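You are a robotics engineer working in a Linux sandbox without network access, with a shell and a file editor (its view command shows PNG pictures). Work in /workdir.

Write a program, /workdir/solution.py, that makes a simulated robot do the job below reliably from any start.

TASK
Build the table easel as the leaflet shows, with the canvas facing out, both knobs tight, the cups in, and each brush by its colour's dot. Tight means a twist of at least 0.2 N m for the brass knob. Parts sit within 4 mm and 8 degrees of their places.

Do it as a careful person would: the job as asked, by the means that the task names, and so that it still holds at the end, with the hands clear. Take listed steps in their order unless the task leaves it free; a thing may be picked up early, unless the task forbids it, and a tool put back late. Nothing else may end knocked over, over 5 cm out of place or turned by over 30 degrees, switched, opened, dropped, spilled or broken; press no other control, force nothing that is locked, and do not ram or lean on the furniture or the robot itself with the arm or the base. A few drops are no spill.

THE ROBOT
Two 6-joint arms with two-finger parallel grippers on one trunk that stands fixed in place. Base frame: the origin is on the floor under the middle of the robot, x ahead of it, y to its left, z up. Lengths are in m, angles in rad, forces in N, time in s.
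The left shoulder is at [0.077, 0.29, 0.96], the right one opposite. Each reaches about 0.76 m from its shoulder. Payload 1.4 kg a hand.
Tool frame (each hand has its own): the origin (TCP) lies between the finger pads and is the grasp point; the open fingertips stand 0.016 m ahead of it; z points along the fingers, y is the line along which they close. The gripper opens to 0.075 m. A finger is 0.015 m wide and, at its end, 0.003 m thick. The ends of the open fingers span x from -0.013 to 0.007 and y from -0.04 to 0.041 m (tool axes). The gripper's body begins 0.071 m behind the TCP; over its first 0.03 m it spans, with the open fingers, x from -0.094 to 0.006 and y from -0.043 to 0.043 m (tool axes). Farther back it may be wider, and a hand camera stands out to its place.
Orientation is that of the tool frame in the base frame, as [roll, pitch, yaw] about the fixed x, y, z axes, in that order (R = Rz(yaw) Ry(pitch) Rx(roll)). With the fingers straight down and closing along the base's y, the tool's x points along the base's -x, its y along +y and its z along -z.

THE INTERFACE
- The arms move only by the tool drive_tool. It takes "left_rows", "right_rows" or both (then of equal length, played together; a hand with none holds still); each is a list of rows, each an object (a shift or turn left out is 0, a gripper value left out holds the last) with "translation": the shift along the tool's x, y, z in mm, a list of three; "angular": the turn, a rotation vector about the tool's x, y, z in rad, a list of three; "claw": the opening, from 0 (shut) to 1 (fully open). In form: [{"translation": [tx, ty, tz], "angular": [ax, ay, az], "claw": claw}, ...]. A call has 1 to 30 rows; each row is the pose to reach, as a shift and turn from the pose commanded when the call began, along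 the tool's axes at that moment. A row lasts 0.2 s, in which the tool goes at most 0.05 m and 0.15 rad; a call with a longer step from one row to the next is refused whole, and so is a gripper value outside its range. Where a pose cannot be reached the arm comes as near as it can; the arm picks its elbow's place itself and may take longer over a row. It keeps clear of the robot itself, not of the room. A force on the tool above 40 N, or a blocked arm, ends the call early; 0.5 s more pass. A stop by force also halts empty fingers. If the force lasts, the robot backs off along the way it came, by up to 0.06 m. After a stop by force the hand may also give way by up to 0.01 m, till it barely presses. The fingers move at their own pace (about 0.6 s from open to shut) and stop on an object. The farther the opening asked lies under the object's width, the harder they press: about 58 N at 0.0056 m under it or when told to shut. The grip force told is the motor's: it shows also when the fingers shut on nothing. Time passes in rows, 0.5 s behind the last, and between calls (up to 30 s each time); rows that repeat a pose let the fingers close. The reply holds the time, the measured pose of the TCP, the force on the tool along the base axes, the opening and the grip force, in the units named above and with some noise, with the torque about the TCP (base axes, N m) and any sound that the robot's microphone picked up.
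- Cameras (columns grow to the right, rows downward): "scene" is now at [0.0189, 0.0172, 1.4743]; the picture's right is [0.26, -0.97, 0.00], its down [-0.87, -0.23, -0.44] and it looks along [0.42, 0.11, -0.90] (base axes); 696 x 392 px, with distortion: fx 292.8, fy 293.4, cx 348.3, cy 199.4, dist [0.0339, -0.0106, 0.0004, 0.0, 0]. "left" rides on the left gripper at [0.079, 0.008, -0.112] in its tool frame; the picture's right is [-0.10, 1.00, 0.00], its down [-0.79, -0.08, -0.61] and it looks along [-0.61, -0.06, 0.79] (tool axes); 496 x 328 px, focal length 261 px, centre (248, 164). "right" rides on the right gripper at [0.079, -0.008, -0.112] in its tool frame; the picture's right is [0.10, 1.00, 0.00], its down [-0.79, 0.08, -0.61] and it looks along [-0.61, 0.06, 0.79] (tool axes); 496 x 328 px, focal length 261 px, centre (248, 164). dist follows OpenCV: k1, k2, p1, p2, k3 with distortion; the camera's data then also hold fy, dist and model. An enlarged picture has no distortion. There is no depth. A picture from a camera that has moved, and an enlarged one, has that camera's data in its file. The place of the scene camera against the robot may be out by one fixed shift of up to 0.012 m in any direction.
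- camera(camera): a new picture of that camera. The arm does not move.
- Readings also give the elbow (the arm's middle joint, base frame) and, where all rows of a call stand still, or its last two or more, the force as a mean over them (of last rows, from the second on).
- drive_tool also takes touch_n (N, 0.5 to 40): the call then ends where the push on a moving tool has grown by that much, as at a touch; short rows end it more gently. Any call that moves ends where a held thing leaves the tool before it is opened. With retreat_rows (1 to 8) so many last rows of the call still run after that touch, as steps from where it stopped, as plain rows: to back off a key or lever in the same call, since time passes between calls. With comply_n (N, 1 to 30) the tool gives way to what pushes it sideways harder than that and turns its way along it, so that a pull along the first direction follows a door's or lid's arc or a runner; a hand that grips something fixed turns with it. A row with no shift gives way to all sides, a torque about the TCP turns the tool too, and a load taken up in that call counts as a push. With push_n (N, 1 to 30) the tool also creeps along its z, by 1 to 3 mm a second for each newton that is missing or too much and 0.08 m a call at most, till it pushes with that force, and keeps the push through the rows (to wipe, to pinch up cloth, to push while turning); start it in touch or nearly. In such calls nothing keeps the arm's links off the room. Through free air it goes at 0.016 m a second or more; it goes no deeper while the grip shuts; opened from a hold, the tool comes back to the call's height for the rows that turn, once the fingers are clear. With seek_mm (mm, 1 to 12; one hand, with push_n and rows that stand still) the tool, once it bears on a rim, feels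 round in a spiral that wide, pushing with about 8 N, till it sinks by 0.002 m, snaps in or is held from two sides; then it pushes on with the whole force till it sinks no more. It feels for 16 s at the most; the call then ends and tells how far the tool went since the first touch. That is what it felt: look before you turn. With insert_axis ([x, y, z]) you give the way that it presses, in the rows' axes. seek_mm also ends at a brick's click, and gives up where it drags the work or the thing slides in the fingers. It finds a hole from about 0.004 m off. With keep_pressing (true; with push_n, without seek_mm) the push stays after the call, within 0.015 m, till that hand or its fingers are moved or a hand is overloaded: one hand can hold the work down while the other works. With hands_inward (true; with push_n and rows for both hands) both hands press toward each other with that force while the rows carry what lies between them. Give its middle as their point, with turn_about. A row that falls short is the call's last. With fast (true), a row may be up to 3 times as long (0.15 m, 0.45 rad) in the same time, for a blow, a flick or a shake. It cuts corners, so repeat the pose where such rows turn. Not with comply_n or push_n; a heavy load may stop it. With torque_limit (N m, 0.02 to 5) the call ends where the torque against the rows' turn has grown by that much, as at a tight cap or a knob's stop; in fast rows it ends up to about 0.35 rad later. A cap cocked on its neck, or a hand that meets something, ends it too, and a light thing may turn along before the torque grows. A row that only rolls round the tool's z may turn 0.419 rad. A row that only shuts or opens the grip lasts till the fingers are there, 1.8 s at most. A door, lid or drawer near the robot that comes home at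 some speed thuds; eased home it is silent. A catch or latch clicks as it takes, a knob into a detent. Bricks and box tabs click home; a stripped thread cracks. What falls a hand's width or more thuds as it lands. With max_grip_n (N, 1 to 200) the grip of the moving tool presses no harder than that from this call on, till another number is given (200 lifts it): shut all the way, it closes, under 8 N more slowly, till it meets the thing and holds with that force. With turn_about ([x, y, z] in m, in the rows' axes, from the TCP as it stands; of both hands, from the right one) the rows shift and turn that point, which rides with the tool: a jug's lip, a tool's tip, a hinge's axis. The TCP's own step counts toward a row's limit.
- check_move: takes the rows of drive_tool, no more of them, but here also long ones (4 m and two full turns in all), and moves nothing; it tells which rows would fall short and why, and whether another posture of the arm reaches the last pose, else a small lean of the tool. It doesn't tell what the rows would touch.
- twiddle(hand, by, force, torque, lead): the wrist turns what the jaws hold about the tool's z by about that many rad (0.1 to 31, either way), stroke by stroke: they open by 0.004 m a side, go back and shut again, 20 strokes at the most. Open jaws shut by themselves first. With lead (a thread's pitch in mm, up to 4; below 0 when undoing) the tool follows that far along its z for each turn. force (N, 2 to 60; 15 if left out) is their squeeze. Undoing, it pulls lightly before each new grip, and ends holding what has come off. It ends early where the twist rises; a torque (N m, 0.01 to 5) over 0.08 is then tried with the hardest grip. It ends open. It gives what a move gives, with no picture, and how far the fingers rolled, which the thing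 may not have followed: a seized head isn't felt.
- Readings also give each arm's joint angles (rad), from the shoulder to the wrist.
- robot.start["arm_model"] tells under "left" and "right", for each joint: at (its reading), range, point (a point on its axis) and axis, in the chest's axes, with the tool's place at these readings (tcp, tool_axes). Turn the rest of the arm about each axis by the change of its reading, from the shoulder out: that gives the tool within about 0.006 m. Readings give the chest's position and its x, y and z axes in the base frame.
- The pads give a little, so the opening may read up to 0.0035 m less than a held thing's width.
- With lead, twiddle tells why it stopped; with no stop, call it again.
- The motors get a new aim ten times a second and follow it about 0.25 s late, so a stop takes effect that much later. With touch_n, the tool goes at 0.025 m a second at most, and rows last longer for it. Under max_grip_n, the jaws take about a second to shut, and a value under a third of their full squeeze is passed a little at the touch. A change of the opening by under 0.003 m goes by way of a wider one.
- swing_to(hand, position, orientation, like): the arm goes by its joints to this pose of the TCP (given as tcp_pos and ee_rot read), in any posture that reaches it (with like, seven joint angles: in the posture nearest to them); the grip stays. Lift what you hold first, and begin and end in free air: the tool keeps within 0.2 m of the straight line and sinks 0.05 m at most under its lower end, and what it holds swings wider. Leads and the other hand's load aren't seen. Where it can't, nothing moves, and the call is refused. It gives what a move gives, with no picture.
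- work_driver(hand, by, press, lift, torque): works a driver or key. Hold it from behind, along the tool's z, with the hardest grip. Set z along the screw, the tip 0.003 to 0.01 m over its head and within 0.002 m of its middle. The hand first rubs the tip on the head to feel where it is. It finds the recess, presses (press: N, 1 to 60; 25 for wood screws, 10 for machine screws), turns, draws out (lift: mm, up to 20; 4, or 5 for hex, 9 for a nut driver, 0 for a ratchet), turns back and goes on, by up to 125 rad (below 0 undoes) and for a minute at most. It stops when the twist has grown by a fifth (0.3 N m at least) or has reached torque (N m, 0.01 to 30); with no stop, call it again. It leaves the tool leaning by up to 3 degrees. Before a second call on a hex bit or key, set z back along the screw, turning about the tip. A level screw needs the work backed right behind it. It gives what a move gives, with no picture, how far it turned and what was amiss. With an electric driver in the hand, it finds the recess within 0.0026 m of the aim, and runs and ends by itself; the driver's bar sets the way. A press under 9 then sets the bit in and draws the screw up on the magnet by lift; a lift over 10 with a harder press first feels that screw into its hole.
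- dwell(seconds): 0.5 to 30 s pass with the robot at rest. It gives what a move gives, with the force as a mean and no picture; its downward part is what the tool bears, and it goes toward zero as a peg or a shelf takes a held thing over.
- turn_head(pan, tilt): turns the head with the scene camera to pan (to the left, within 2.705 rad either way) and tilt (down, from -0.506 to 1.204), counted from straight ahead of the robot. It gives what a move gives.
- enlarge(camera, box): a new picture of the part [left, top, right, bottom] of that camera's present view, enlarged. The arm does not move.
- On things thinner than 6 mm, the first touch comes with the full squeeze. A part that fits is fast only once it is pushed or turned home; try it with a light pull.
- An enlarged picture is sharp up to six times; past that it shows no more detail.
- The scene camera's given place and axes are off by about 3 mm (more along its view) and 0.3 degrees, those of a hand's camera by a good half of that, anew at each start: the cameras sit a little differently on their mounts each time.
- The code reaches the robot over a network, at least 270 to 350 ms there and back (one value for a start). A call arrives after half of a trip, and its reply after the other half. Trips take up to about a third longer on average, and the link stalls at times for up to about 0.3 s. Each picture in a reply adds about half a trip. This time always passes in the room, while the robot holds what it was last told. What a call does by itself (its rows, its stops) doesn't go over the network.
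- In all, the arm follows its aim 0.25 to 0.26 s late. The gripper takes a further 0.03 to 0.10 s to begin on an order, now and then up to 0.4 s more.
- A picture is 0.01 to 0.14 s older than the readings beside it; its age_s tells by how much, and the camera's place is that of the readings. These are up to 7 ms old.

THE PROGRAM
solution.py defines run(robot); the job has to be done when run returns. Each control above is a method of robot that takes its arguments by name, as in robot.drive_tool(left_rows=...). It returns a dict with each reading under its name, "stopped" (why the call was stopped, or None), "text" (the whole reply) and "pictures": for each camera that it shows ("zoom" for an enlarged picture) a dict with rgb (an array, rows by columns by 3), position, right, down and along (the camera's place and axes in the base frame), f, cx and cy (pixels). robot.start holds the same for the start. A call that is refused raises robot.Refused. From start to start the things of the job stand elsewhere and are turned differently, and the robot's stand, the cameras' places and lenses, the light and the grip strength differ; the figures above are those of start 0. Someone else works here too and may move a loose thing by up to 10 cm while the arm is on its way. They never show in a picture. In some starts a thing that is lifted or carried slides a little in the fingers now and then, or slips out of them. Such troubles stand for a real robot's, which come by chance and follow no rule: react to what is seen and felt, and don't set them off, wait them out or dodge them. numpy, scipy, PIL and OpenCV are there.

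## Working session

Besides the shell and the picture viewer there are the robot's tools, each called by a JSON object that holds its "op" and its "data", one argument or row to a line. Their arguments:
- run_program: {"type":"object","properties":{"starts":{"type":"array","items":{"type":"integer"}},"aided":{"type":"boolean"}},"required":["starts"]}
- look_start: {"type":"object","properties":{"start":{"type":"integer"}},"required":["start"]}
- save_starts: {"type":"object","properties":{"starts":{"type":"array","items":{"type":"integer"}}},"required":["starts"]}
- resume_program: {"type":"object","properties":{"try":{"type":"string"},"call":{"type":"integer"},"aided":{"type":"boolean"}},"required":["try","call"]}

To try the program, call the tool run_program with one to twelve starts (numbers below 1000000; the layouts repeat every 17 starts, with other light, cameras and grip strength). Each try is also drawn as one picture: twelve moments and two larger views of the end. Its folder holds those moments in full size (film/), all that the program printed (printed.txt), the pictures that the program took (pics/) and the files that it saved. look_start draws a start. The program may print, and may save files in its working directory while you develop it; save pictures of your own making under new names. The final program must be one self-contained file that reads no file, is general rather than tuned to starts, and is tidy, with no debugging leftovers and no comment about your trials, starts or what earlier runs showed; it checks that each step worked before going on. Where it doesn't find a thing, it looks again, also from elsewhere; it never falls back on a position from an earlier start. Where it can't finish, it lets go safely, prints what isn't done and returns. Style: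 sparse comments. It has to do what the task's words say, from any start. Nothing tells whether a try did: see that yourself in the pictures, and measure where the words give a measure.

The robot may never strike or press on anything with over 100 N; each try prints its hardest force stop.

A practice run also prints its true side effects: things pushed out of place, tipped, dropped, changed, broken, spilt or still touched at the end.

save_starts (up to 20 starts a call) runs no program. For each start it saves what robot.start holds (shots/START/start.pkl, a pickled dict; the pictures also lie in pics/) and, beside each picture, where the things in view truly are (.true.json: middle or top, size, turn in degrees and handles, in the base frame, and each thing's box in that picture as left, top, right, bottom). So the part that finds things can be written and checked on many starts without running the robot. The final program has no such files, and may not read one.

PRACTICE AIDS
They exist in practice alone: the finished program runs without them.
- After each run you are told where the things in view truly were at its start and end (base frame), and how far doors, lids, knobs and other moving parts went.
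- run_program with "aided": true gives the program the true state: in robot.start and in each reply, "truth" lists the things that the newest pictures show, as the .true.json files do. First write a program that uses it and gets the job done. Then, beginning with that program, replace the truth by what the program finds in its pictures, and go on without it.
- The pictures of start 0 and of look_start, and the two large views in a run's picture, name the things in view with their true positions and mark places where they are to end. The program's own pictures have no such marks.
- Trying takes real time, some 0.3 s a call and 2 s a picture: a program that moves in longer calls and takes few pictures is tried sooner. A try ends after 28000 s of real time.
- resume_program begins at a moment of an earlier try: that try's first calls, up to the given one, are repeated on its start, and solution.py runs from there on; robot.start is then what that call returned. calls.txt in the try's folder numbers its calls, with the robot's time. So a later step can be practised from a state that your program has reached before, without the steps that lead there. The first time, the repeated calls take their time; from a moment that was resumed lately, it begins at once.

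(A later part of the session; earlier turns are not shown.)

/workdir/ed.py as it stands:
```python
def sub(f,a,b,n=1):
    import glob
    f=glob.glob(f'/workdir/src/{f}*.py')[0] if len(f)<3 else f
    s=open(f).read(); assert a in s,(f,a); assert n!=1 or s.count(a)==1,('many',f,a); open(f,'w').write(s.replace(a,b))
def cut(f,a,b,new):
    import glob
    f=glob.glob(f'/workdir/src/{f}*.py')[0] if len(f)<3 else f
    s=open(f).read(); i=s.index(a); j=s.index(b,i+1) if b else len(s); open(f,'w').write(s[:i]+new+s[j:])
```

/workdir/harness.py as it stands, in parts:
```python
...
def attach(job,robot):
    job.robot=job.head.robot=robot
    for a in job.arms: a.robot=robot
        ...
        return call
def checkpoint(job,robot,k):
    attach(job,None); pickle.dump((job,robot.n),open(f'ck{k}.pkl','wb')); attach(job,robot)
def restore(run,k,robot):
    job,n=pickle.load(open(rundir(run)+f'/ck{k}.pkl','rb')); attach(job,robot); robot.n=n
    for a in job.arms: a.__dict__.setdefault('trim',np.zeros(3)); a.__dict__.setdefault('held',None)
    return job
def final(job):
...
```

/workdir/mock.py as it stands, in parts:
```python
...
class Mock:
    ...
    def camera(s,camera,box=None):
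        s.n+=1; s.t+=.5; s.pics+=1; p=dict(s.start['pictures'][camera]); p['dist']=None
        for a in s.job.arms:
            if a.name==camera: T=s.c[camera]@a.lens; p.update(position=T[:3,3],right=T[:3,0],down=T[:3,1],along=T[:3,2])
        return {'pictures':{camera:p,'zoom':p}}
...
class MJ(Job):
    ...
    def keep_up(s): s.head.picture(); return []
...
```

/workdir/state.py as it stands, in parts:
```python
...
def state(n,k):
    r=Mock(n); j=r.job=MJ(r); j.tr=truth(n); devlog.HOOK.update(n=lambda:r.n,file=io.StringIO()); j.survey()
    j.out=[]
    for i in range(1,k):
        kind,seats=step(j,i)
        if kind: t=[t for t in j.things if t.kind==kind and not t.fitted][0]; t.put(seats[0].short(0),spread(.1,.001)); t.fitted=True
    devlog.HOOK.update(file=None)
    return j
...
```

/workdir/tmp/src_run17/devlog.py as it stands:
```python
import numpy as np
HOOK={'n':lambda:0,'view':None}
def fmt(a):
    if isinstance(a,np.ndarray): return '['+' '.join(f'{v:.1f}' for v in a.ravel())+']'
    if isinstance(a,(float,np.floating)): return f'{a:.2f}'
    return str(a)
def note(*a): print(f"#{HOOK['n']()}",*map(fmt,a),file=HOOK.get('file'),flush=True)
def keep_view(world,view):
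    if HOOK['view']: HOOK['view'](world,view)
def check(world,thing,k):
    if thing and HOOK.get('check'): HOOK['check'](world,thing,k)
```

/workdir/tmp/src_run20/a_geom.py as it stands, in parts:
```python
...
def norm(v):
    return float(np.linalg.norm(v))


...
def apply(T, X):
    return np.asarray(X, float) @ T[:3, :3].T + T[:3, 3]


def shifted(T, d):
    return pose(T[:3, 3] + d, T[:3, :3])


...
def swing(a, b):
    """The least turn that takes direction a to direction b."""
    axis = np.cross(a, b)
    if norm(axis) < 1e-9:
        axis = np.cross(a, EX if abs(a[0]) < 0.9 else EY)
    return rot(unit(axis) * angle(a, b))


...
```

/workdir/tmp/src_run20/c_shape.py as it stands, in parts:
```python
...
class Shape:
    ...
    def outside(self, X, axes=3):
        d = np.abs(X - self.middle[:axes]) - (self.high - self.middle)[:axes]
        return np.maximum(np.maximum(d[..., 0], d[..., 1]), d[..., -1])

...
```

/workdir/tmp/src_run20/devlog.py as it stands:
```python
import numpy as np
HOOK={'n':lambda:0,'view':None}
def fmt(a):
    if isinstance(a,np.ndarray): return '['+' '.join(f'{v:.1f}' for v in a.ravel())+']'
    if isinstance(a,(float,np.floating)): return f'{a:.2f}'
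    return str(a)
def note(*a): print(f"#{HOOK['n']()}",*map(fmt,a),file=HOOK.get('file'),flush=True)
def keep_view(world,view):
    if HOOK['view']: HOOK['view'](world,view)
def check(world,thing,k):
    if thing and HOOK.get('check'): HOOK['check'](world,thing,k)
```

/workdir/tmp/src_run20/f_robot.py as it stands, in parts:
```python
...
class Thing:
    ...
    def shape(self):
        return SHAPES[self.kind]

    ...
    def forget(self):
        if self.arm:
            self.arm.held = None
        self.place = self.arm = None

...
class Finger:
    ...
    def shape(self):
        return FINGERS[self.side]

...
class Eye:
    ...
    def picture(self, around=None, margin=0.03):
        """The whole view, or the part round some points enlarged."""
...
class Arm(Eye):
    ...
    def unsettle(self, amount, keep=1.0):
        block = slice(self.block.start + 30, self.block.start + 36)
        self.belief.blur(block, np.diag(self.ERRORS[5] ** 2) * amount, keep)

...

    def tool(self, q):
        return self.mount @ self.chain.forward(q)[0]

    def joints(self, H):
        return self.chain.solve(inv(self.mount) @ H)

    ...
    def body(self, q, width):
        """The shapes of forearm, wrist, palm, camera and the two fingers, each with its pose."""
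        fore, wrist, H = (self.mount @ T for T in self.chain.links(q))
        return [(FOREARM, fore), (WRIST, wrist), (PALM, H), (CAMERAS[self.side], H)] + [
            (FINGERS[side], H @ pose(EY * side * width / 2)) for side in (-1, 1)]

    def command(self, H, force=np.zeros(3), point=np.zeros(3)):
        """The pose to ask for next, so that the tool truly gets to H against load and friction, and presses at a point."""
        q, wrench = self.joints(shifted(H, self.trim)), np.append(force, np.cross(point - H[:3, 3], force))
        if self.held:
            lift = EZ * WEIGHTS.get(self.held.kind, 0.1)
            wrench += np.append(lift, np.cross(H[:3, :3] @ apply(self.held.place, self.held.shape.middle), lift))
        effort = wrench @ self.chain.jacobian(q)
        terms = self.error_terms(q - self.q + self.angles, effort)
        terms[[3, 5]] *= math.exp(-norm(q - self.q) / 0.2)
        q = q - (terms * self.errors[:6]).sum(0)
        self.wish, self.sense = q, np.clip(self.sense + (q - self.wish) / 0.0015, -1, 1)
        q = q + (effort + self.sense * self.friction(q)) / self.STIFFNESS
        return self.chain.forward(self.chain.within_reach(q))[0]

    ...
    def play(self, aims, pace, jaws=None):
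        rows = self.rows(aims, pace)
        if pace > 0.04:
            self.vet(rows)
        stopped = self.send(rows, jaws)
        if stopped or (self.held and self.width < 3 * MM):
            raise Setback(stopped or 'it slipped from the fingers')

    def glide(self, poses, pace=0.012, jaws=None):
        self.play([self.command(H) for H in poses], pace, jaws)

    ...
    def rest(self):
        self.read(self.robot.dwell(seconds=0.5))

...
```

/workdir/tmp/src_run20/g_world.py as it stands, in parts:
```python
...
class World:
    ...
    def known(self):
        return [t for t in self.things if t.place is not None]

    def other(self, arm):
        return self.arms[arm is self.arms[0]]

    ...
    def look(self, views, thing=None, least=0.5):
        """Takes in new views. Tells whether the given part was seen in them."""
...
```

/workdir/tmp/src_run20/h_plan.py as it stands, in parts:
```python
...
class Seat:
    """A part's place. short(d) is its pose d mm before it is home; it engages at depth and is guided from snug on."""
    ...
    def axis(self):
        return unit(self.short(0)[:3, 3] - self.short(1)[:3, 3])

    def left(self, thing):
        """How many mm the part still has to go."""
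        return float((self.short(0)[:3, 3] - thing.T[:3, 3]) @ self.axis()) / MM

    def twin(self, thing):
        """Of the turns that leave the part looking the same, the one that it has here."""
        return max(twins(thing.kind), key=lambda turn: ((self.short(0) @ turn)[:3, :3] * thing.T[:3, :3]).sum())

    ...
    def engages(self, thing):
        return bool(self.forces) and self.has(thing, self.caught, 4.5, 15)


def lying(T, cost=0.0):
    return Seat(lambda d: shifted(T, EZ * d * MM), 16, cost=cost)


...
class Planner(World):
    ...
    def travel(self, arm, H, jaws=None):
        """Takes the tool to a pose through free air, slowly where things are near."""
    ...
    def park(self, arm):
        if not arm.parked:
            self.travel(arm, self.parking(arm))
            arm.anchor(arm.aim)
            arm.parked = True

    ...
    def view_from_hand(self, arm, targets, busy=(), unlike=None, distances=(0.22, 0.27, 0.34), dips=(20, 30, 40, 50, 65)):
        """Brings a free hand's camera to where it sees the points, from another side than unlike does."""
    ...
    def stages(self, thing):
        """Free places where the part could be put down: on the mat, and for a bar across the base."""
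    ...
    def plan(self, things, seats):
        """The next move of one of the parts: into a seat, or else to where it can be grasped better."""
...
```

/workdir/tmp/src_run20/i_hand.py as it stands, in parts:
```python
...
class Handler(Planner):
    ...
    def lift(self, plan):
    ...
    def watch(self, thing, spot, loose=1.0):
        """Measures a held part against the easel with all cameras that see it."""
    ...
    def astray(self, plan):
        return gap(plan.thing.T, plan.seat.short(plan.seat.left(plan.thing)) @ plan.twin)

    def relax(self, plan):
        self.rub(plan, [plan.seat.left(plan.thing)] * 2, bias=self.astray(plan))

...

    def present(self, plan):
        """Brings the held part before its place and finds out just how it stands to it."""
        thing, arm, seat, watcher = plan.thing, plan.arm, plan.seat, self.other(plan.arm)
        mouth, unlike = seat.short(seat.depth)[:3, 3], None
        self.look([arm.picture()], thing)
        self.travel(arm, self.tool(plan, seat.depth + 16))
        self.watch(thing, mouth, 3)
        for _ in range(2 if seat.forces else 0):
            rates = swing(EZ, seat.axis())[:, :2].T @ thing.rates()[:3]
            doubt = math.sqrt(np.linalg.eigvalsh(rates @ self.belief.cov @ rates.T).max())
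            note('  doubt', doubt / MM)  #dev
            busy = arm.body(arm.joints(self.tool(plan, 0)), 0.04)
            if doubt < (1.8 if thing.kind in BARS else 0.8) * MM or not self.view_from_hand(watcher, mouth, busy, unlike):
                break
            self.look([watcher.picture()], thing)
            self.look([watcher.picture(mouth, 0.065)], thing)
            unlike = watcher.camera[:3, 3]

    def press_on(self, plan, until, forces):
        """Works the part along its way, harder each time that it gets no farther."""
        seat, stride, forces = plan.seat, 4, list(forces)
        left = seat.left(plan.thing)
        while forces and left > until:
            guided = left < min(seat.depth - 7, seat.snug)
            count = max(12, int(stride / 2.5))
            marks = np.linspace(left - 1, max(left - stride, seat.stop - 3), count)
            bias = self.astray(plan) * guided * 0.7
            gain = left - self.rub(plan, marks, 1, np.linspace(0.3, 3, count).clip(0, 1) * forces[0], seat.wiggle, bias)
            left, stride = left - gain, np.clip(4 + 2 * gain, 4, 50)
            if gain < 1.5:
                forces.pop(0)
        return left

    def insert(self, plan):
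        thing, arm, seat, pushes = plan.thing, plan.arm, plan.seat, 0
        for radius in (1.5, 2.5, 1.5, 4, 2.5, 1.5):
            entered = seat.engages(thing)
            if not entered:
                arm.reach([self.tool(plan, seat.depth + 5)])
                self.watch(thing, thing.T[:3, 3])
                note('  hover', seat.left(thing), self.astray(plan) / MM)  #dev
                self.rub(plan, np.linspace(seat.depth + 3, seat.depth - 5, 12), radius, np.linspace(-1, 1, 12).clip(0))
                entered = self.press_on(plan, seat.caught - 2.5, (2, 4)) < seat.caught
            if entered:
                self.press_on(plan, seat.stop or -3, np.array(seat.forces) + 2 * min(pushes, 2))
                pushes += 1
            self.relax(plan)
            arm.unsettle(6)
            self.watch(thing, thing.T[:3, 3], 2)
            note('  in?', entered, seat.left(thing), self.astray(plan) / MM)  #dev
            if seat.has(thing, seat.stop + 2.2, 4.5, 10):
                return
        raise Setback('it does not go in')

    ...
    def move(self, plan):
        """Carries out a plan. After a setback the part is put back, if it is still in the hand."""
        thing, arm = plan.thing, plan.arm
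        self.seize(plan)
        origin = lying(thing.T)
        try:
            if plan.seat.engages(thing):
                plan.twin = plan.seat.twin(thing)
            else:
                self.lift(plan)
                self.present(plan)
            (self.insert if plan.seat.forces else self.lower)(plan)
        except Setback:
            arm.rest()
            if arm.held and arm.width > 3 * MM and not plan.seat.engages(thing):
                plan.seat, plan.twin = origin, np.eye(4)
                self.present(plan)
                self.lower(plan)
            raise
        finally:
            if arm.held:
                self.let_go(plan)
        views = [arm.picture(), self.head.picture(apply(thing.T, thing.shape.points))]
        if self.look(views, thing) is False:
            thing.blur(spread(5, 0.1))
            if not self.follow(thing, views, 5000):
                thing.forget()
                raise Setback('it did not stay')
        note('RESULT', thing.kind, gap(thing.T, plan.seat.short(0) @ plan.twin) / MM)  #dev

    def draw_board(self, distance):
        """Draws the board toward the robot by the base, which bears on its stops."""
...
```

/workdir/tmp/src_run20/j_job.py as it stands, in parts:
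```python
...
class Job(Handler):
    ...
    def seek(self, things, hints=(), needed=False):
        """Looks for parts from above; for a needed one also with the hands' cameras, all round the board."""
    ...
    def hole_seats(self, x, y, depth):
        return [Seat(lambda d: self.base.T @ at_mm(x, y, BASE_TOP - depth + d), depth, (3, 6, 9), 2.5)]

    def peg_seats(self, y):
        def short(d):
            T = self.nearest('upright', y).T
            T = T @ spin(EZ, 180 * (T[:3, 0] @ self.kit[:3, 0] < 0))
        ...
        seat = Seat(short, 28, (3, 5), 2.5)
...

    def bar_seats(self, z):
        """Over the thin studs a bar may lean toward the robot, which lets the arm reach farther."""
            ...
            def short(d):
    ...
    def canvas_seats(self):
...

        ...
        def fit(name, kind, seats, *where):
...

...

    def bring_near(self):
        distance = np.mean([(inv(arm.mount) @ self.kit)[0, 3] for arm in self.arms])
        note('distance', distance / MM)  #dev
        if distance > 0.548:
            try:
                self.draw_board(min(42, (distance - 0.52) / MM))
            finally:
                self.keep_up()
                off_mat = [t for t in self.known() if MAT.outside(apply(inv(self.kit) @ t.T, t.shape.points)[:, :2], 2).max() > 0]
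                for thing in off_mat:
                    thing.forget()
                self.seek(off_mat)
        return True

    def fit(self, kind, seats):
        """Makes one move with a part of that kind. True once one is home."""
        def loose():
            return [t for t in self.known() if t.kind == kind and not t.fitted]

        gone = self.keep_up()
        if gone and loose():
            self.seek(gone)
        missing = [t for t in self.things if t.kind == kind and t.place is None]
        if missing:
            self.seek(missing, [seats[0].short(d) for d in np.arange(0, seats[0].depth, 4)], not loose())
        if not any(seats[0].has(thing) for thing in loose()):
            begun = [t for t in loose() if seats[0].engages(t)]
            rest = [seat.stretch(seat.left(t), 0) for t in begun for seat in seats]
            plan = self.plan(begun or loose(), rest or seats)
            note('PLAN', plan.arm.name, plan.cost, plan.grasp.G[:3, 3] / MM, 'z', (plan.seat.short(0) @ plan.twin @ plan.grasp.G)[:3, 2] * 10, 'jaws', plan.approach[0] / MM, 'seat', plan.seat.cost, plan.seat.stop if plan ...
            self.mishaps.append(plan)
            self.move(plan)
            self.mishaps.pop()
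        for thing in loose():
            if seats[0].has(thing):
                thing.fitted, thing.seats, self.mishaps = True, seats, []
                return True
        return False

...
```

```bash
cd /workdir && grep -hE "reach|rub|hover|in\?|gripped" runs/020_start22/log.txt | head -24 | cut -c1-170; for k in 23 18 19; do echo == $k;  grep -hE " reach|rub|hover|in\?|gripped|dist|PLAN" runs/020_start$k/log.txt| cut -c1-170; done; cat jerr.py; python jerr.py 20_22 right 66 80
```

```text
#44 STEP 0 board within reach real 102 cpu 16
#51    reach [0.9 -1.1 0.6]
#52    reach [-0.5 0.4 -0.8]
#53 gripped 19.00 20.00 54.20 [-0.3 0.6 -0.4]
#68    reach [-0.4 0.5 2.0]
#69    reach [1.4 0.4 -0.4]
#72   hover 29.27 [-0.7 -1.9 0.0 -5.7 0.9 -4.3]
#73   rub 17.80 1.00 left 19.34 [1.0 -0.4 0.0 3.4 -2.0 0.1] F [-6.5 -7.1 1.9] lag [2.9 15.9 -7.9 18.4 1.8 -3.5]
#74   rub 15.34 2.00 left 9.25 [-1.4 0.1 0.0 0.2 6.7 -1.6] F [-2.6 -3.3 -0.3] lag [0.3 5.1 -2.6 35.0 9.7 4.8]
#75   rub 5.25 3.00 left -0.16 [-1.5 0.8 0.0 7.5 12.8 1.7] F [-4.2 -5.7 2.4] lag [3.7 15.2 -2.5 52.4 8.5 1.1]
#76   rub -3.00 3.00 left -0.89 [-0.5 0.0 0.0 5.9 5.1 -0.6] F [-3.6 -4.8 2.4] lag [-1.1 26.3 3.2 41.0 22.8 -2.7]
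#77   rub -3.00 6.00 left -0.79 [-0.6 0.8 0.0 2.4 2.0 2.1] F [-2.4 -2.7 5.6] lag [-3.1 42.4 23.7 72.4 42.0 -4.4]
#78   rub -3.00 9.00 left -1.37 [-0.5 2.2 0.0 3.9 2.4 4.6] F [-3.7 -4.4 9.2] lag [-1.4 60.3 37.7 110.0 58.5 -2.7]
#79   rub -1.37 0.00 left 4.25 [1.6 0.5 0.0 3.1 -5.8 0.7] F [-0.6 -0.9 -1.5] lag [0.7 -3.4 -7.9 -10.2 -0.5 -6.3]
#82   in? True 4.48 [-0.1 1.9 0.0 7.2 0.1 2.8]
#83   rub 0.48 5.00 left -0.67 [-1.8 2.7 0.0 6.6 2.7 2.9] F [-3.1 -5.3 4.1] lag [-3.5 35.5 15.7 68.1 34.7 3.6]
#84   rub -3.00 5.00 left -0.87 [-0.2 1.9 0.0 8.1 -3.6 3.1] F [-2.3 -3.2 4.8] lag [-0.1 40.4 7.2 74.2 34.3 -6.0]
#85   rub -3.00 8.00 left -1.06 [-0.9 3.4 0.0 9.6 -1.3 5.8] F [-0.5 -1.1 9.1] lag [-2.5 56.0 31.2 99.2 50.7 -0.3]
#86   rub -3.00 11.00 left -1.31 [-0.6 5.5 0.0 13.4 -2.2 10.7] F [-1.9 -3.6 10.9] lag [-2.3 74.2 42.3 145.5 69.2 -3.5]
#87   rub -1.31 0.00 left 4.40 [-0.1 3.3 0.0 8.0 -9.7 1.7] F [-1.8 -3.0 -1.9] lag [-2.9 -4.6 -3.2 -21.7 7.7 1.2]
#90   in? True 5.62 [0.0 4.4 0.0 11.8 -5.9 1.4]
#91   rub 1.62 7.00 left 0.30 [0.8 3.7 0.0 16.7 -1.4 -0.3] F [-2.6 -4.0 5.1] lag [4.0 49.8 19.9 103.2 42.4 3.7]
#92   rub -3.00 7.00 left -0.00 [1.5 3.5 0.0 15.5 -6.0 5.2] F [-2.7 -2.1 7.3] lag [-0.5 53.9 18.4 100.7 43.8 -7.9]
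#93   rub -3.00 10.00 left 0.02 [1.4 6.6 0.0 23.8 -6.2 13.9] F [-3.0 -3.2 10.5] lag [-0.6 72.7 33.1 141.6 56.1 -4.6]
== 23
#44 STEP 0 board within reach real 99 cpu 14
#44 distance 371.95
#45 PLAN left 1.31 [-1.7 0.0 131.0] z [8.7 0.1 -5.0] jaws 36.00 seat 0.00 0
#51    reach [0.4 0.4 0.1]
#52 gripped 19.10 20.00 58.90 [-0.5 0.6 0.2]
#64    reach [-1.1 0.5 0.2]
#67   hover 27.32 [0.3 -0.4 0.0 1.0 1.8 3.6]
#68   rub 17.80 1.00 left 17.16 [0.4 0.4 0.0 0.6 2.0 1.0] F [-1.9 1.4 -0.6] lag [-0.0 -0.4 2.9 10.1 -2.4 -1.1]
#69   rub 13.16 2.00 left 11.83 [0.1 -0.3 0.0 -1.7 -0.9 0.6] F [-0.5 -0.5 -0.3] lag [-0.0 3.5 1.5 40.6 -5.3 -2.0]
#70   rub 7.83 3.00 left 7.97 [0.9 -0.1 0.0 -5.5 -6.5 3.2] F [-0.2 -0.9 -1.7] lag [-0.8 13.5 3.5 60.2 -8.1 -3.2]
#71   rub -3.00 3.00 left -0.58 [3.4 -0.5 0.0 -2.5 -13.4 6.6] F [-0.9 -0.2 5.6] lag [5.4 13.6 13.2 51.9 -17.7 -1.8]
#72   rub -3.00 3.00 left -0.49 [5.4 -0.9 0.0 -3.8 -25.9 2.6] F [-3.0 -0.3 3.5] lag [2.4 14.6 1.7 69.9 -9.9 3.2]
#73   rub -3.00 6.00 left 0.01 [5.9 -0.9 0.0 -3.2 -27.0 5.2] F [-1.5 -0.4 6.3] lag [4.7 28.8 24.0 104.3 -23.3 -2.4]
#74   rub -3.00 9.00 left -0.07 [7.0 -0.8 0.0 0.1 -33.0 7.8] F [-1.5 -0.3 10.6] lag [8.3 36.8 34.3 170.4 -37.2 -0.5]
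#75   rub -0.07 0.00 left -1.04 [5.7 -0.7 0.0 2.3 -30.2 10.0] F [-2.7 1.2 1.1] lag [5.8 -4.0 -5.9 -10.9 -4.3 -4.1]
#78   in? True -0.45 [0.5 0.9 0.0 7.4 2.5 19.2]
== 18
#44 STEP 0 board within reach real 100 cpu 15
#44 distance 427.03
#45 PLAN right 1.27 [-1.7 0.0 131.0] z [8.7 0.1 -5.0] jaws 36.00 seat 0.00 0
#49    reach [-0.3 1.0 1.3]
#50    reach [-0.2 -1.2 0.9]
#51 gripped 19.20 20.00 60.20 [-0.7 -0.4 0.3]
#66    reach [0.8 0.6 2.9]
#67    reach [0.1 0.1 -0.4]
#70   hover 28.03 [-0.5 0.2 0.0 -4.4 0.5 -0.9]
#71   rub 17.80 1.00 left 17.50 [1.2 -1.1 0.0 -6.5 1.3 -2.9] F [-1.3 -2.0 -0.3] lag [1.1 2.4 4.2 6.5 5.6 -0.1]
#72   rub 13.50 2.00 left 11.55 [0.4 -0.7 0.0 -1.2 4.4 -2.8] F [-0.6 -2.4 0.0] lag [0.7 9.6 1.4 26.1 12.5 2.2]
#73   rub 7.55 3.00 left 1.29 [0.5 -1.2 0.0 -5.0 13.6 -4.4] F [0.3 -0.8 1.5] lag [2.3 5.1 11.1 37.6 15.8 3.4]
#74   rub -3.00 3.00 left 0.43 [1.8 -1.6 0.0 -5.6 5.5 -4.3] F [-2.0 -3.7 2.6] lag [-1.6 24.9 6.2 35.3 25.3 -4.7]
#75   rub -3.00 6.00 left 0.36 [1.0 -1.0 0.0 -6.5 6.2 -3.2] F [-3.8 -4.5 5.4] lag [-2.5 42.0 26.6 58.8 43.8 0.1]
#76   rub -3.00 9.00 left 1.14 [1.3 -0.8 0.0 -6.2 1.6 2.1] F [-2.9 -3.5 8.7] lag [-2.2 64.6 29.8 108.2 65.2 -8.6]
#77   rub 1.14 0.00 left 3.12 [1.2 -1.4 0.0 -4.8 0.5 1.1] F [0.8 1.4 -2.0] lag [-1.9 -4.5 -13.4 2.4 1.0 2.5]
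#80   in? True 3.12 [-0.1 1.3 0.0 1.7 1.9 4.2]
#81   rub -0.88 5.00 left 0.28 [-0.2 0.9 0.0 0.1 3.5 3.7] F [-3.7 -5.1 4.9] lag [-1.7 34.2 15.7 58.9 32.9 -0.3]
#82   rub -3.00 5.00 left 0.48 [0.2 0.9 0.0 2.0 2.1 3.3] F [-4.8 -5.8 5.7] lag [-1.4 38.9 14.0 58.3 34.5 -1.6]
#83   rub -3.00 8.00 left 1.21 [-0.1 1.7 0.0 2.9 -3.2 8.0] F [-1.5 -2.2 8.9] lag [-4.9 59.9 21.6 102.8 58.1 -6.6]
#84   rub -2.79 11.00 left 1.11 [-0.4 0.9 0.0 -3.5 -5.6 6.3] F [-0.1 -2.4 12.0] lag [-5.8 75.0 42.6 127.7 86.0 -3.2]
#85   rub 1.11 0.00 left 0.98 [-0.6 1.7 0.0 -2.4 -5.5 1.5] F [-0.1 -0.5 -2.1] lag [-1.1 -13.8 -4.0 -3.0 0.5 9.2]
#88   in? True 1.72 [0.4 2.9 0.0 2.3 -10.4 0.6]
== 19
#44 STEP 0 board within reach real 98 cpu 15
#44 distance 567.65
#50    reach [-0.5 0.2 0.2]
#51 gripped 37.80 38.00 55.10 [-1.2 -0.8 0.9]
#52   rub 37.51 5.00 left 38.07 [0.0 3.1 -1.1 3.7 -0.5 10.3] F [5.0 0.4 -0.9] lag [16.7 9.5 27.7 95.3 44.2 16.5]
#53   rub 27.17 5.00 left 37.21 [0.0 3.5 4.0 7.8 -37.0 12.0] F [10.5 0.6 -3.9] lag [25.0 0.7 33.3 135.6 49.9 -1.7]
#54   rub 31.48 6.00 left 36.70 [0.0 3.2 0.9 6.2 -17.5 13.7] F [8.8 0.2 -1.5] lag [27.5 6.6 34.9 135.8 53.7 9.8]
#55   rub 31.68 7.00 left 36.11 [0.0 3.6 0.6 7.0 -18.0 16.1] F [10.6 0.0 -0.8] lag [30.7 9.4 35.3 157.9 63.6 13.1]
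#56   rub 30.94 8.00 left 33.68 [0.0 3.8 -0.1 7.9 -11.5 20.2] F [10.5 0.5 -1.9] lag [34.8 13.2 38.0 171.0 68.3 17.5]
#57   rub 24.80 8.00 left 31.24 [0.0 3.5 1.1 8.2 -20.5 19.2] F [11.6 0.6 -1.9] lag [38.0 8.8 44.6 177.3 70.7 12.3]
#58   rub 22.35 8.00 left 27.03 [0.0 2.9 2.0 9.2 -23.2 18.1] F [10.7 -1.5 0.4] lag [36.6 15.3 31.4 185.2 73.3 13.7]
#59   rub 14.61 8.00 left 21.04 [0.0 2.3 3.6 5.5 -23.9 17.5] F [12.0 1.3 -1.6] lag [38.5 16.5 38.7 175.3 75.9 9.7]
#60   rub 5.08 8.00 left 14.24 [0.0 1.9 5.1 3.4 -30.6 13.6] F [11.8 -1.4 -0.2] lag [39.8 15.0 44.0 175.3 83.2 7.2]
#61   rub -3.00 8.00 left 6.50 [0.0 1.2 5.2 6.5 -29.7 12.4] F [9.4 -0.7 0.2] lag [42.5 15.4 42.3 175.9 81.0 8.0]
#62   rub -3.00 8.00 left 5.59 [0.0 0.9 3.1 6.2 -25.2 10.0] F [13.9 0.3 -0.7] lag [42.0 12.1 42.4 176.1 81.3 11.8]
#63   rub -0.23 9.00 left 4.69 [0.0 0.9 1.6 6.0 -11.3 10.4] F [11.6 -1.2 -0.7] lag [43.8 18.4 44.5 177.9 88.0 23.6]
#64   rub -1.11 10.00 left 1.21 [0.0 1.0 0.5 5.8 -4.7 12.1] F [10.9 -0.9 0.3] lag [45.9 22.9 44.3 190.6 97.2 30.8]
#65   rub 1.21 0.00 left 4.95 [-0.0 -1.4 2.3 4.1 -16.7 0.1] F [-0.8 -1.8 -1.2] lag [3.7 4.5 -2.5 4.2 16.4 2.4]
#78 PLAN right 1.45 [-1.7 0.0 131.0] z [8.7 -0.0 -5.0] jaws 36.00 seat 0.00 0
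#85    reach [0.7 -0.3 1.7]
#86    reach [0.2 0.1 0.7]
#87 gripped 19.10 20.00 55.10 [-0.1 0.6 -0.1]
#102    reach [0.6 -1.1 0.7]
#105   hover 26.64 [-1.7 2.1 0.0 2.0 4.2 3.6]
#106   rub 17.80 1.00 left 13.00 [-1.3 0.7 0.0 2.9 3.4 0.9] F [-5.9 -7.9 -0.8] lag [0.1 7.6 -9.9 23.1 -0.7 3.3]
#107   rub 9.00 3.00 left -1.09 [-1.3 0.0 0.0 5.4 13.4 -3.6] F [-5.2 -6.4 0.7] lag [3.5 9.1 8.9 47.2 5.5 8.7]
#108   rub -3.00 3.00 left -1.02 [-0.8 0.4 0.0 6.7 7.9 -7.5] F [-6.1 -7.4 2.7] lag [-2.1 28.3 12.3 33.4 15.9 4.3]
#109   rub -3.00 6.00 left -0.52 [-1.0 1.7 0.0 8.8 1.4 -0.3] F [-6.7 -5.0 6.2] lag [-3.5 55.4 14.5 88.4 29.0 -3.8]
#110   rub -3.00 9.00 left -0.19 [-0.7 2.3 0.0 9.1 -2.4 7.2] F [-3.8 -2.8 9.5] lag [-2.1 76.8 30.6 130.5 41.3 -7.0]
#111   rub -0.19 0.00 left 1.26 [1.2 0.9 0.0 12.7 -11.9 3.7] F [0.8 1.2 -1.7] lag [0.4 -2.8 -16.7 8.2 4.5 -1.9]
#114   in? True 1.07 [0.1 2.8 0.0 16.4 -8.0 3.5]
from harness import *
def track(run,hand):
    C=load(run); st=C[0][2]; ch=Chain(st['arm_model'][hand],np.array(st['chest position']))
    P=lambda r:pose(r[hand+'_tcp_pos'],from_rpy(r[hand+'_ee_rot'])); aim=P(st)
    for n,(nm,kw,r) in enumerate(C):
        if isinstance(r,str): continue
        if nm=='swing_to' and kw['hand']==hand: aim=pose(kw['position'],from_rpy(kw['orientation'])); yield n,nm,ch,[aim],P(r),r,kw
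        if nm=='drive_tool' and hand+'_rows' in kw:
            A=[aim@pose(np.array(x['translation'])*MM,rot(x['angular'])) for x in kw[hand+'_rows']]; aim=A[-1]; yield n,nm,ch,A,P(r),r,kw
            if r['stopped']: aim=P(r)
if __name__=='__main__':
    run,hand=sys.argv[1:3]; a,b=map(int,sys.argv[3:5])
    for n,nm,ch,A,M,r,kw in track(run,hand):
        if a<=n<=b: print(n,len(A),'qerr',devlog.fmt((ch.solve(M)-ch.solve(A[-1]))*1000),'perr',devlog.fmt(gap(M,A[-1])*1000),'F',devlog.fmt(np.array(r.get(hand+'_mean force',r[hand+'_force']))),'T',np.array(r[hand+'_torque']),r['stopped'] or '')
68 2 qerr [-1.0 -1.2 2.5 4.8 -0.8 -3.5] perr [-0.4 -1.5 -0.9 -2.2 3.4 -3.2] F [3.6 6.3 -0.3] T [-0.05  0.04 -0.08] 
69 1 qerr [3.8 7.8 0.7 11.1 0.9 -3.4] perr [-2.8 0.1 -5.9 -12.5 12.0 3.0] F [3.2 4.3 0.5] T [-0.06  0.11  0.07] 
73 13 qerr [-2.9 -15.9 7.9 -18.4 -1.8 3.5] perr [2.2 -0.3 8.1 17.7 -16.6 -2.7] F [-6.5 -7.1 1.9] T [ 0.    0.17 -0.1 ] 
74 13 qerr [-0.3 -5.1 2.6 -35.0 -9.7 -4.8] perr [3.9 3.1 7.1 31.0 -26.9 -9.9] F [-2.6 -3.3 -0.3] T [ 0.13 -0.19 -0.04] 
75 13 qerr [-3.7 -15.2 2.5 -52.4 -8.5 -1.1] perr [7.3 4.8 14.6 50.4 -42.8 -10.6] F [-4.2 -5.7 2.4] T [ 0.13 -0.11 -0.02] 
76 13 qerr [1.1 -26.3 -3.2 -41.0 -22.8 2.7] perr [6.8 4.9 21.8 45.7 -53.7 -14.7] F [-3.6 -4.8 2.4] T [ 0.   -0.17  0.01] 
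77 13 qerr [3.1 -42.4 -23.7 -72.4 -42.0 4.4] perr [15.3 13.8 42.3 91.4 -104.8 -25.2] F [-2.4 -2.7 5.6] T [-0.06  0.   -0.03] 
78 14 qerr [1.4 -60.3 -37.7 -110.0 -58.5 2.7] perr [25.3 22.1 61.1 141.8 -155.8 -38.2] F [-3.7 -4.4 9.2] T [0.   0.08 0.  ] 
79 7 qerr [-0.7 3.4 7.9 10.2 0.5 6.3] perr [-2.0 -3.6 -6.2 -22.9 12.5 2.5] F [-0.6 -0.9 -1.5] T [ 0.   -0.01 -0.05] 
```

View /workdir/runs/020_start19/film.png

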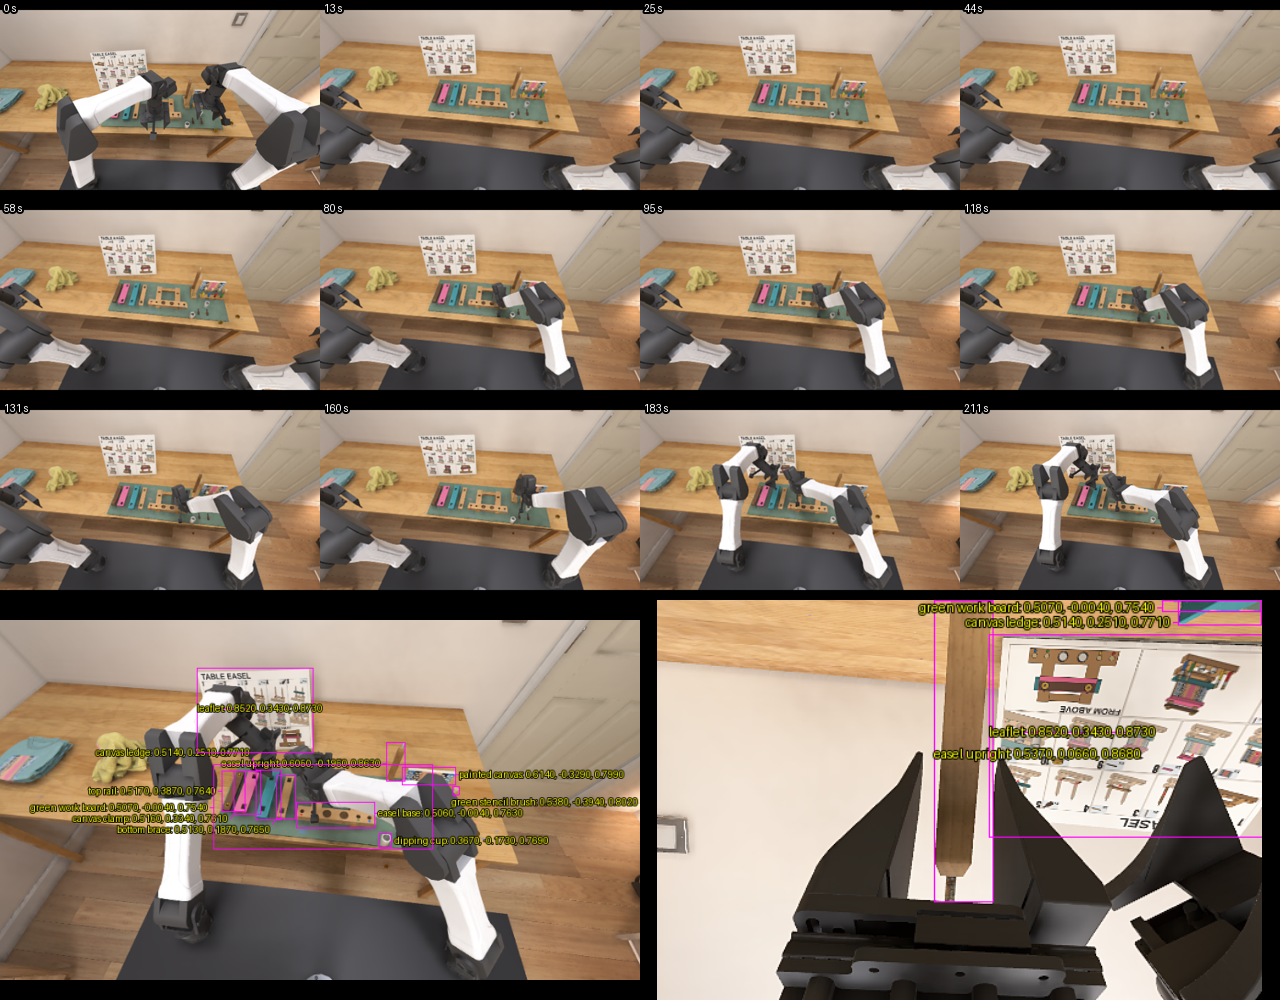

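```bash
cd /workdir && ls runs/020_start19/film runs/020_start19/ov | tr '\n' ' '; python - <<'EOF'
import cv2,glob,numpy as np
F=sorted(glob.glob('runs/020_start19/film/*'))
ims=[cv2.imread(f) for f in F]; print(ims[0].shape)
h,w=ims[0].shape[:2]
c=[cv2.resize(i[int(h*.42):int(h*.8),int(w*.55):int(w*.85)],None,fx=2,fy=2,interpolation=cv2.INTER_CUBIC) for i in ims[4:10]]
cv2.imwrite('tmp/a.png',np.vstack([np.hstack(c[:3]),np.hstack(c[3:])]))
EOF
sed -n 50,66p runs/020_start19/calls.txt | cut -c1-60; sed -n '/#65 /,/#78 PLAN/p' runs/020_start19/log.txt | cut -c1-170; grep -h knob runs/020_start19/log.txt | head
```

```text
runs/020_start19/film: 00_0s.png 01_13s.png 02_25s.png 03_44s.png 04_58s.png 05_80s.png 06_95s.png 07_118s.png 08_131s.png 09_160s.png 10_183s.png 11_211s.png  runs/020_start19/ov: 0009s.png 0010s.png 0011s.png 0012s.png 0013s.png 0014s.png 0015s.png 0016s.png 0017s.png 0018s.png 0019s.png 0020s.png 0021s.png 0022s.png 0023s.png 0024s.png 0025s.png 0029l.png 0032l.png 0038r.png 0041r.png 0047r.png 0049r.png 0068s.png 0076s.png 0077s.png 0078s.png 0082r.png 0084r.png 0089r.png 0092r.png 0093s.png 0096l.png 0097l.png 0100l.png 0101l.png 0103r.png 0104s.png 0105l.png 0112r.png 0113s.png 0114l.png 0117r.png 0118s.png (400, 640, 3)
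50 70.9 s drive_tool
51 72.4 s drive_tool
52 75.9 s drive_tool
53 79.6 s drive_tool
54 83.2 s drive_tool
55 86.9 s drive_tool
56 90.8 s drive_tool
57 94.7 s drive_tool
58 98.6 s drive_tool
59 102.4 s drive_tool
60 106.3 s drive_tool
61 110.3 s drive_tool
62 114.2 s drive_tool
63 118.1 s drive_tool
64 122.4 s drive_tool
65 124.6 s drive_tool
66 126.2 s drive_tool
#65   rub 1.21 0.00 left 4.95 [-0.0 -1.4 2.3 4.1 -16.7 0.1] F [-0.8 -1.8 -1.2] lag [3.7 4.5 -2.5 4.2 16.4 2.4]
#68   orient scene 425 0.57 63.51 [-2.2 -0.7 0.7 0.5 0.9 4.2]
#68   follow base s227:0.92/-0.7 col 0.97 x2 7.71 [0.6 -1.8 0.0 0.0 0.0 -2.5]
#68   orient scene 1513 0.74 37.48 [-0.4 -0.5 -0.1 -0.0 -0.1 3.3]
#69   route 4
#73   orient scene 1335 0.83 10.61 [-0.3 0.1 -0.4 -0.1 -0.6 0.5]
#74   orient scene 1273 0.80 6.39 [-0.0 -0.3 0.2 0.0 0.4 0.7]
#75   orient scene 2299 0.80 7.59 [-0.1 -0.1 -0.1 0.0 -0.2 0.5]
#76   follow cup s108:0.90/-0.3 col 0.90 x2 0.03 [-0.2 0.1 0.5 0.6 -0.0 0.0]
#77   follow knob s61:0.91/0.2 col 0.98 x2 0.02 [-0.2 0.2 0.3 -0.1 -0.9 -0.0]
#77 STEP 1 left upright real 264 cpu 18
#78   orient scene 707 0.92 1.73 [0.1 -0.6 0.0 0.0 0.1 1.6]
#78   follow base s389:0.95/-0.5 col 0.99 x2 0.07 [-0.1 0.1 0.0 0.0 0.0 0.3]
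#78   orient scene 2159 0.82 8.91 [-0.2 0.1 -0.0 0.0 -0.1 -0.4]
#78   follow cup s45:0.82/-0.3 col 0.94 x2 0.38 [0.1 -0.0 -0.3 0.7 -2.8 0.0]
#78 PLAN right 1.45 [-1.7 0.0 131.0] z [8.7 -0.0 -5.0] jaws 36.00 seat 0.00 0
#22   follow knob s75:0.77/0.4 col 0.97 x2 0.14 [-0.2 0.3 0.9 -18.2 -16.7 -1.9]
#23   follow knob s60:0.92/0.1 col 0.98 x2 0.01 [-0.1 0.1 0.3 -2.4 -2.0 -0.0]
#38   follow knob r27:0.93/-1.2 col 0.42 x2 1.85 [1.4 -1.5 -2.9 1.2 -5.0 0.9]
#38   follow knob r26:0.94/-0.0 col 0.98 x2 0.25 [0.4 -0.4 -0.6 1.4 -0.1 -0.0]
#44 TRUTH 18 knob:[0.7 -1.0 -1.1] tilt 16/17 dyaw 145
#77   follow knob s61:0.91/0.2 col 0.98 x2 0.02 [-0.2 0.2 0.3 -0.1 -0.9 -0.0]
```

View /workdir/tmp/a.png

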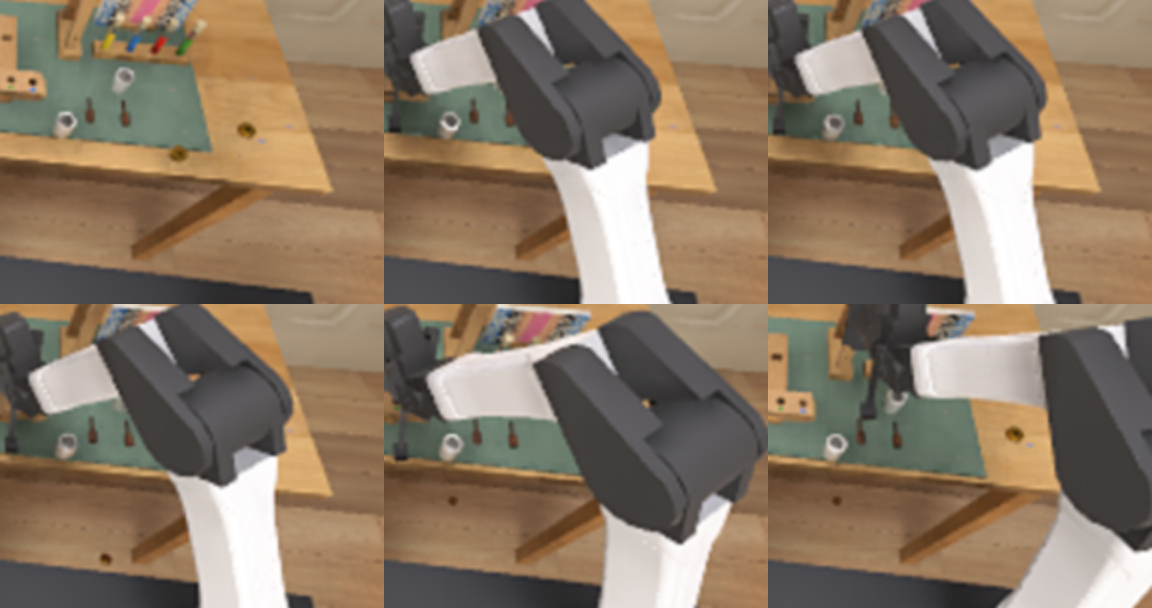

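```bash
cd /workdir && cat > tmp/e4.py <<'EOF'
from ed import *
sub('f',"def command(self, H, force=np.zeros(3), point=np.zeros(3)):","def command(self, H, force=np.zeros(3), point=np.zeros(3), moving=True):")
sub('f',"shifted(H, self.trim))","shifted(H, self.trim * moving))")
sub('f',"np.clip(self.sense + (q - self.wish) / 0.0015, -1, 1)\n","np.clip(self.sense + (q - self.wish) / 0.0015, -1, 1) * moving\n")
cut('i',"    def relax(","    def tool(",'''    def relax(self, plan, force):
        arm = plan.arm
        arm.play([arm.command(arm.H, plan.seat.axis() * force, plan.thing.T[:3, 3], moving=False)] * 2, 0.015)
        note('  relax', plan.seat.left(plan.thing), self.astray(plan) / MM, 'F', arm.force, 'lag', arm.lag / MM)  #dev

''')
cut('i',"    def present(","    def press_on(",'''    def present(self, plan, clear=16):
        """Brings the held part before its place and finds out just how it stands to it."""
        thing, arm, seat, watcher = plan.thing, plan.arm, plan.seat, self.other(plan.arm)
        mouth, H = seat.short(seat.depth)[:3, 3], self.tool(plan, seat.depth + clear)
        if norm(gap(H, arm.H)[:3]) < 0.03:
            arm.glide([H], 0.008)
        else:
            self.look([arm.picture()], thing)
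            self.travel(arm, self.tool(plan, seat.depth + clear))
        self.watch(thing, mouth, 3)
        for _ in range(2 if seat.forces else 0):
            rates = swing(EZ, seat.axis())[:, :2].T @ thing.rates()[:3]
            doubt = math.sqrt(np.linalg.eigvalsh(rates @ self.belief.cov @ rates.T).max())
            note('  doubt', doubt / MM)  #dev
            busy = arm.body(arm.joints(self.tool(plan, 0)), 0.04)
            unlike = None if watcher.parked else watcher.camera[:3, 3]
            if doubt < (1.8 if thing.kind in BARS else 0.8) * MM or not self.view_from_hand(watcher, mouth, busy, unlike):
                break
            self.look([watcher.picture()], thing)
            self.look([watcher.picture(mouth, 0.065)], thing)

''')
cut('i',"    def present(","        self.watch(thing, mouth, 3)",'''    def deliver(self, plan):
        self.park(self.other(plan.arm))
        self.look([plan.arm.picture()], plan.thing)
        self.travel(plan.arm, self.tool(plan, plan.seat.depth + 16))
        self.size_up(plan)
        (self.insert if plan.seat.forces else self.lower)(plan)

    def size_up(self, plan):
        """Finds out just how the held part stands to its place, if need be with the other hand's camera."""
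        thing, arm, seat, watcher = plan.thing, plan.arm, plan.seat, self.other(plan.arm)
        mouth = seat.short(seat.depth)[:3, 3]
''')
sub('i',"""        for radius in (1.5, 2.5, 1.5, 4, 2.5, 1.5):
            entered = seat.engages(thing)
            if not entered:
""","""        for attempt, radius in enumerate((1.5, 2.5, 1.5, 4, 2.5, 1.5)):
            entered = seat.engages(thing)
            if not entered:
                if attempt in (2, 4):
                    arm.glide([self.tool(plan, seat.depth + 8)], 0.008)
                    self.size_up(plan)
""")
sub('i',"""            self.relax(plan)
            arm.unsettle(6)""","""            self.relax(plan, 0.7)
            arm.unsettle(6)""")
sub('i',"seat.stop + 2.2, 4.5, 10)","seat.stop + 2.2, 7, 10)")
sub('h',"self.has(thing, self.caught, 4.5, 15)","self.has(thing, self.caught, 7, 15)")
sub('i',""".clip(0))
        self.relax(plan)
""",""".clip(0))
        self.relax(plan, 0.4)
""")
sub('i',"""seat.forces)
            self.relax(plan)
""","""seat.forces)
            self.relax(plan, 0.0)
""")
cut('i',"        origin = lying(thing.T)\n","            raise\n",'''        racked = thing.kind in SLOTS and thing.T[2, 2] > 0.9
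        origin = Seat(lying(thing.T).short, 18, (2,) * racked, 1.5)
        try:
            if plan.seat.engages(thing):
                plan.twin = plan.seat.twin(thing)
                self.insert(plan)
            else:
                self.lift(plan)
                self.deliver(plan)
        except Setback:
            arm.rest()
            if arm.held and arm.width > 3 * MM and not plan.seat.engages(thing):
                plan.seat, plan.twin = origin, np.eye(4)
                self.deliver(plan)
''')
sub('i',"(2,) * racked","(2,) if racked else ()")
cut('j',"    def bring_near(","    def fit(self, kind, seats):",'''    def bring_near(self):
        """Draws a far board a little nearer, once no part lies in its way."""
        distance = np.mean([(inv(arm.mount) @ self.kit)[0, 3] for arm in self.arms])
        note('distance', distance / MM)  #dev
        if distance < 0.548:
            return True
        self.keep_up()
        missing = [t for t in self.things if t.place is None]
        if missing:
            self.seek(missing)
        outlines = {t: apply(inv(self.kit) @ t.T, t.shape.points)[:, :2] for t in self.known()}
        off_mat = [t for t, X in outlines.items() if MAT.outside(X, 2).max() > 8 * MM]
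        for thing in off_mat:
            if MAT.outside(outlines[thing] + [0.06, 0], 2).min() < 5 * MM:
                spots = [seat for seat, in self.stages(thing) if abs(seat.short(0)[2, 2] - thing.T[2, 2]) < 0.5]
                spots.sort(key=lambda seat: seat.cost + 3 * norm(seat.short(0)[:3, 3] - thing.middle))
                self.move(self.plan([thing], spots[:12]))
                return False
        try:
            self.draw_board(min(42, (distance - 0.52) / MM))
        finally:
            self.keep_up()
            for thing in off_mat:
                thing.forget()
            self.seek(off_mat)
        return True

''')
sub('harness.py',"""    attach(job,None); pickle.dump((job,robot.n),open(f'ck{k}.pkl','wb')); attach(job,robot)""","""    attach(job,None)
    try:
        with open(f'ck{k}.pkl','wb') as f: Pk(f).dump((job,robot.n))
    except Exception as e: note('NO CHECKPOINT',e)
    attach(job,robot)""")
sub('harness.py',"def checkpoint(","""import types,marshal
def make_func(code,module,defaults,cells): return types.FunctionType(marshal.loads(code),vars(sys.modules[module]),None,defaults,tuple(types.CellType(c) for c in cells))
class Pk(pickle.Pickler):
    def reducer_override(s,f):
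        if isinstance(f,types.FunctionType) and '<locals>' in f.__qualname__: return make_func,(marshal.dumps(f.__code__),f.__module__,f.__defaults__,[c.cell_contents for c in f.__closure__ or ()])
        return NotImplemented
def checkpoint(""")
EOF
./py tmp/e4.py; cat > tmp/t3.py <<'EOF'
from state import *
j=state(6,4); 
for t,s in zip(j.things,(j.peg_seats(70),j.bar_seats(10),j.hole_seats(1,2,3),j.canvas_seats())): t.seats=s
attach(j,None); b=io.BytesIO(); Pk(b).dump(j); k=pickle.loads(b.getvalue()); print(k.things[0].seats[1].short(3)); b=io.BytesIO(); Pk(b).dump(k)
EOF
./py tmp/t3.py; (timeout 560 python mock.py 2 > tmp/m1.txt 2>&1 & timeout 560 python mock.py 5 9  > tmp/m2.txt 2>&1; wait); head -12 tmp/m1.txt; head -3 tmp/m2.txt
```

```text
[[ 0.     0.     1.     0.36 ]
 [ 0.     1.     0.     0.22 ]
 [-1.     0.     0.     0.807]
 [ 0.     0.     0.     1.   ]]
Traceback (most recent call last):
  File "/workdir/src/i_hand.py", line 179, in move
    self.deliver(plan)
    ~~~~~~~~~~~~^^^^^^
  File "/workdir/src/i_hand.py", line 93, in deliver
    (self.insert if plan.seat.forces else self.lower)(plan)
    ~~~~~~~~~~~~~~~~~~~~~~~~~~~~~~~~~~~~~~~~~~~~~~~~~^^^^^^
  File "/workdir/src/i_hand.py", line 148, in insert
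    raise Setback('it does not go in')
f_robot.Setback: it does not go in

During handling of the above exception, another exception occurred:
5 [0.47 0.  ] upr:r1.3 upr:r1.3 bra:l2.7 peg:r5.0~ peg:l1.2 peg:r3.9~ peg:r1.2 led:l2.4 can:r1.8 cla:l1.3 rai:l1.2 kno:r1.5 left knob:FAIL it does not go in(2s) calls 446 pics 155 t 800
9 [0.47 0.15] upr:l1.3 upr:l1.4 bra:l2.1 peg:l4.1~ peg:l0.9 peg:r4.0~ peg:l1.1 led:l2.2 can:r2.4 cla:l1.9 rai:l1.2 kno:l1.6 turn:l-84..49/45 kno:r1.6 right knob:FAIL it does not go in(2s) calls 526 pics 180 t 980
#92   route 124
```

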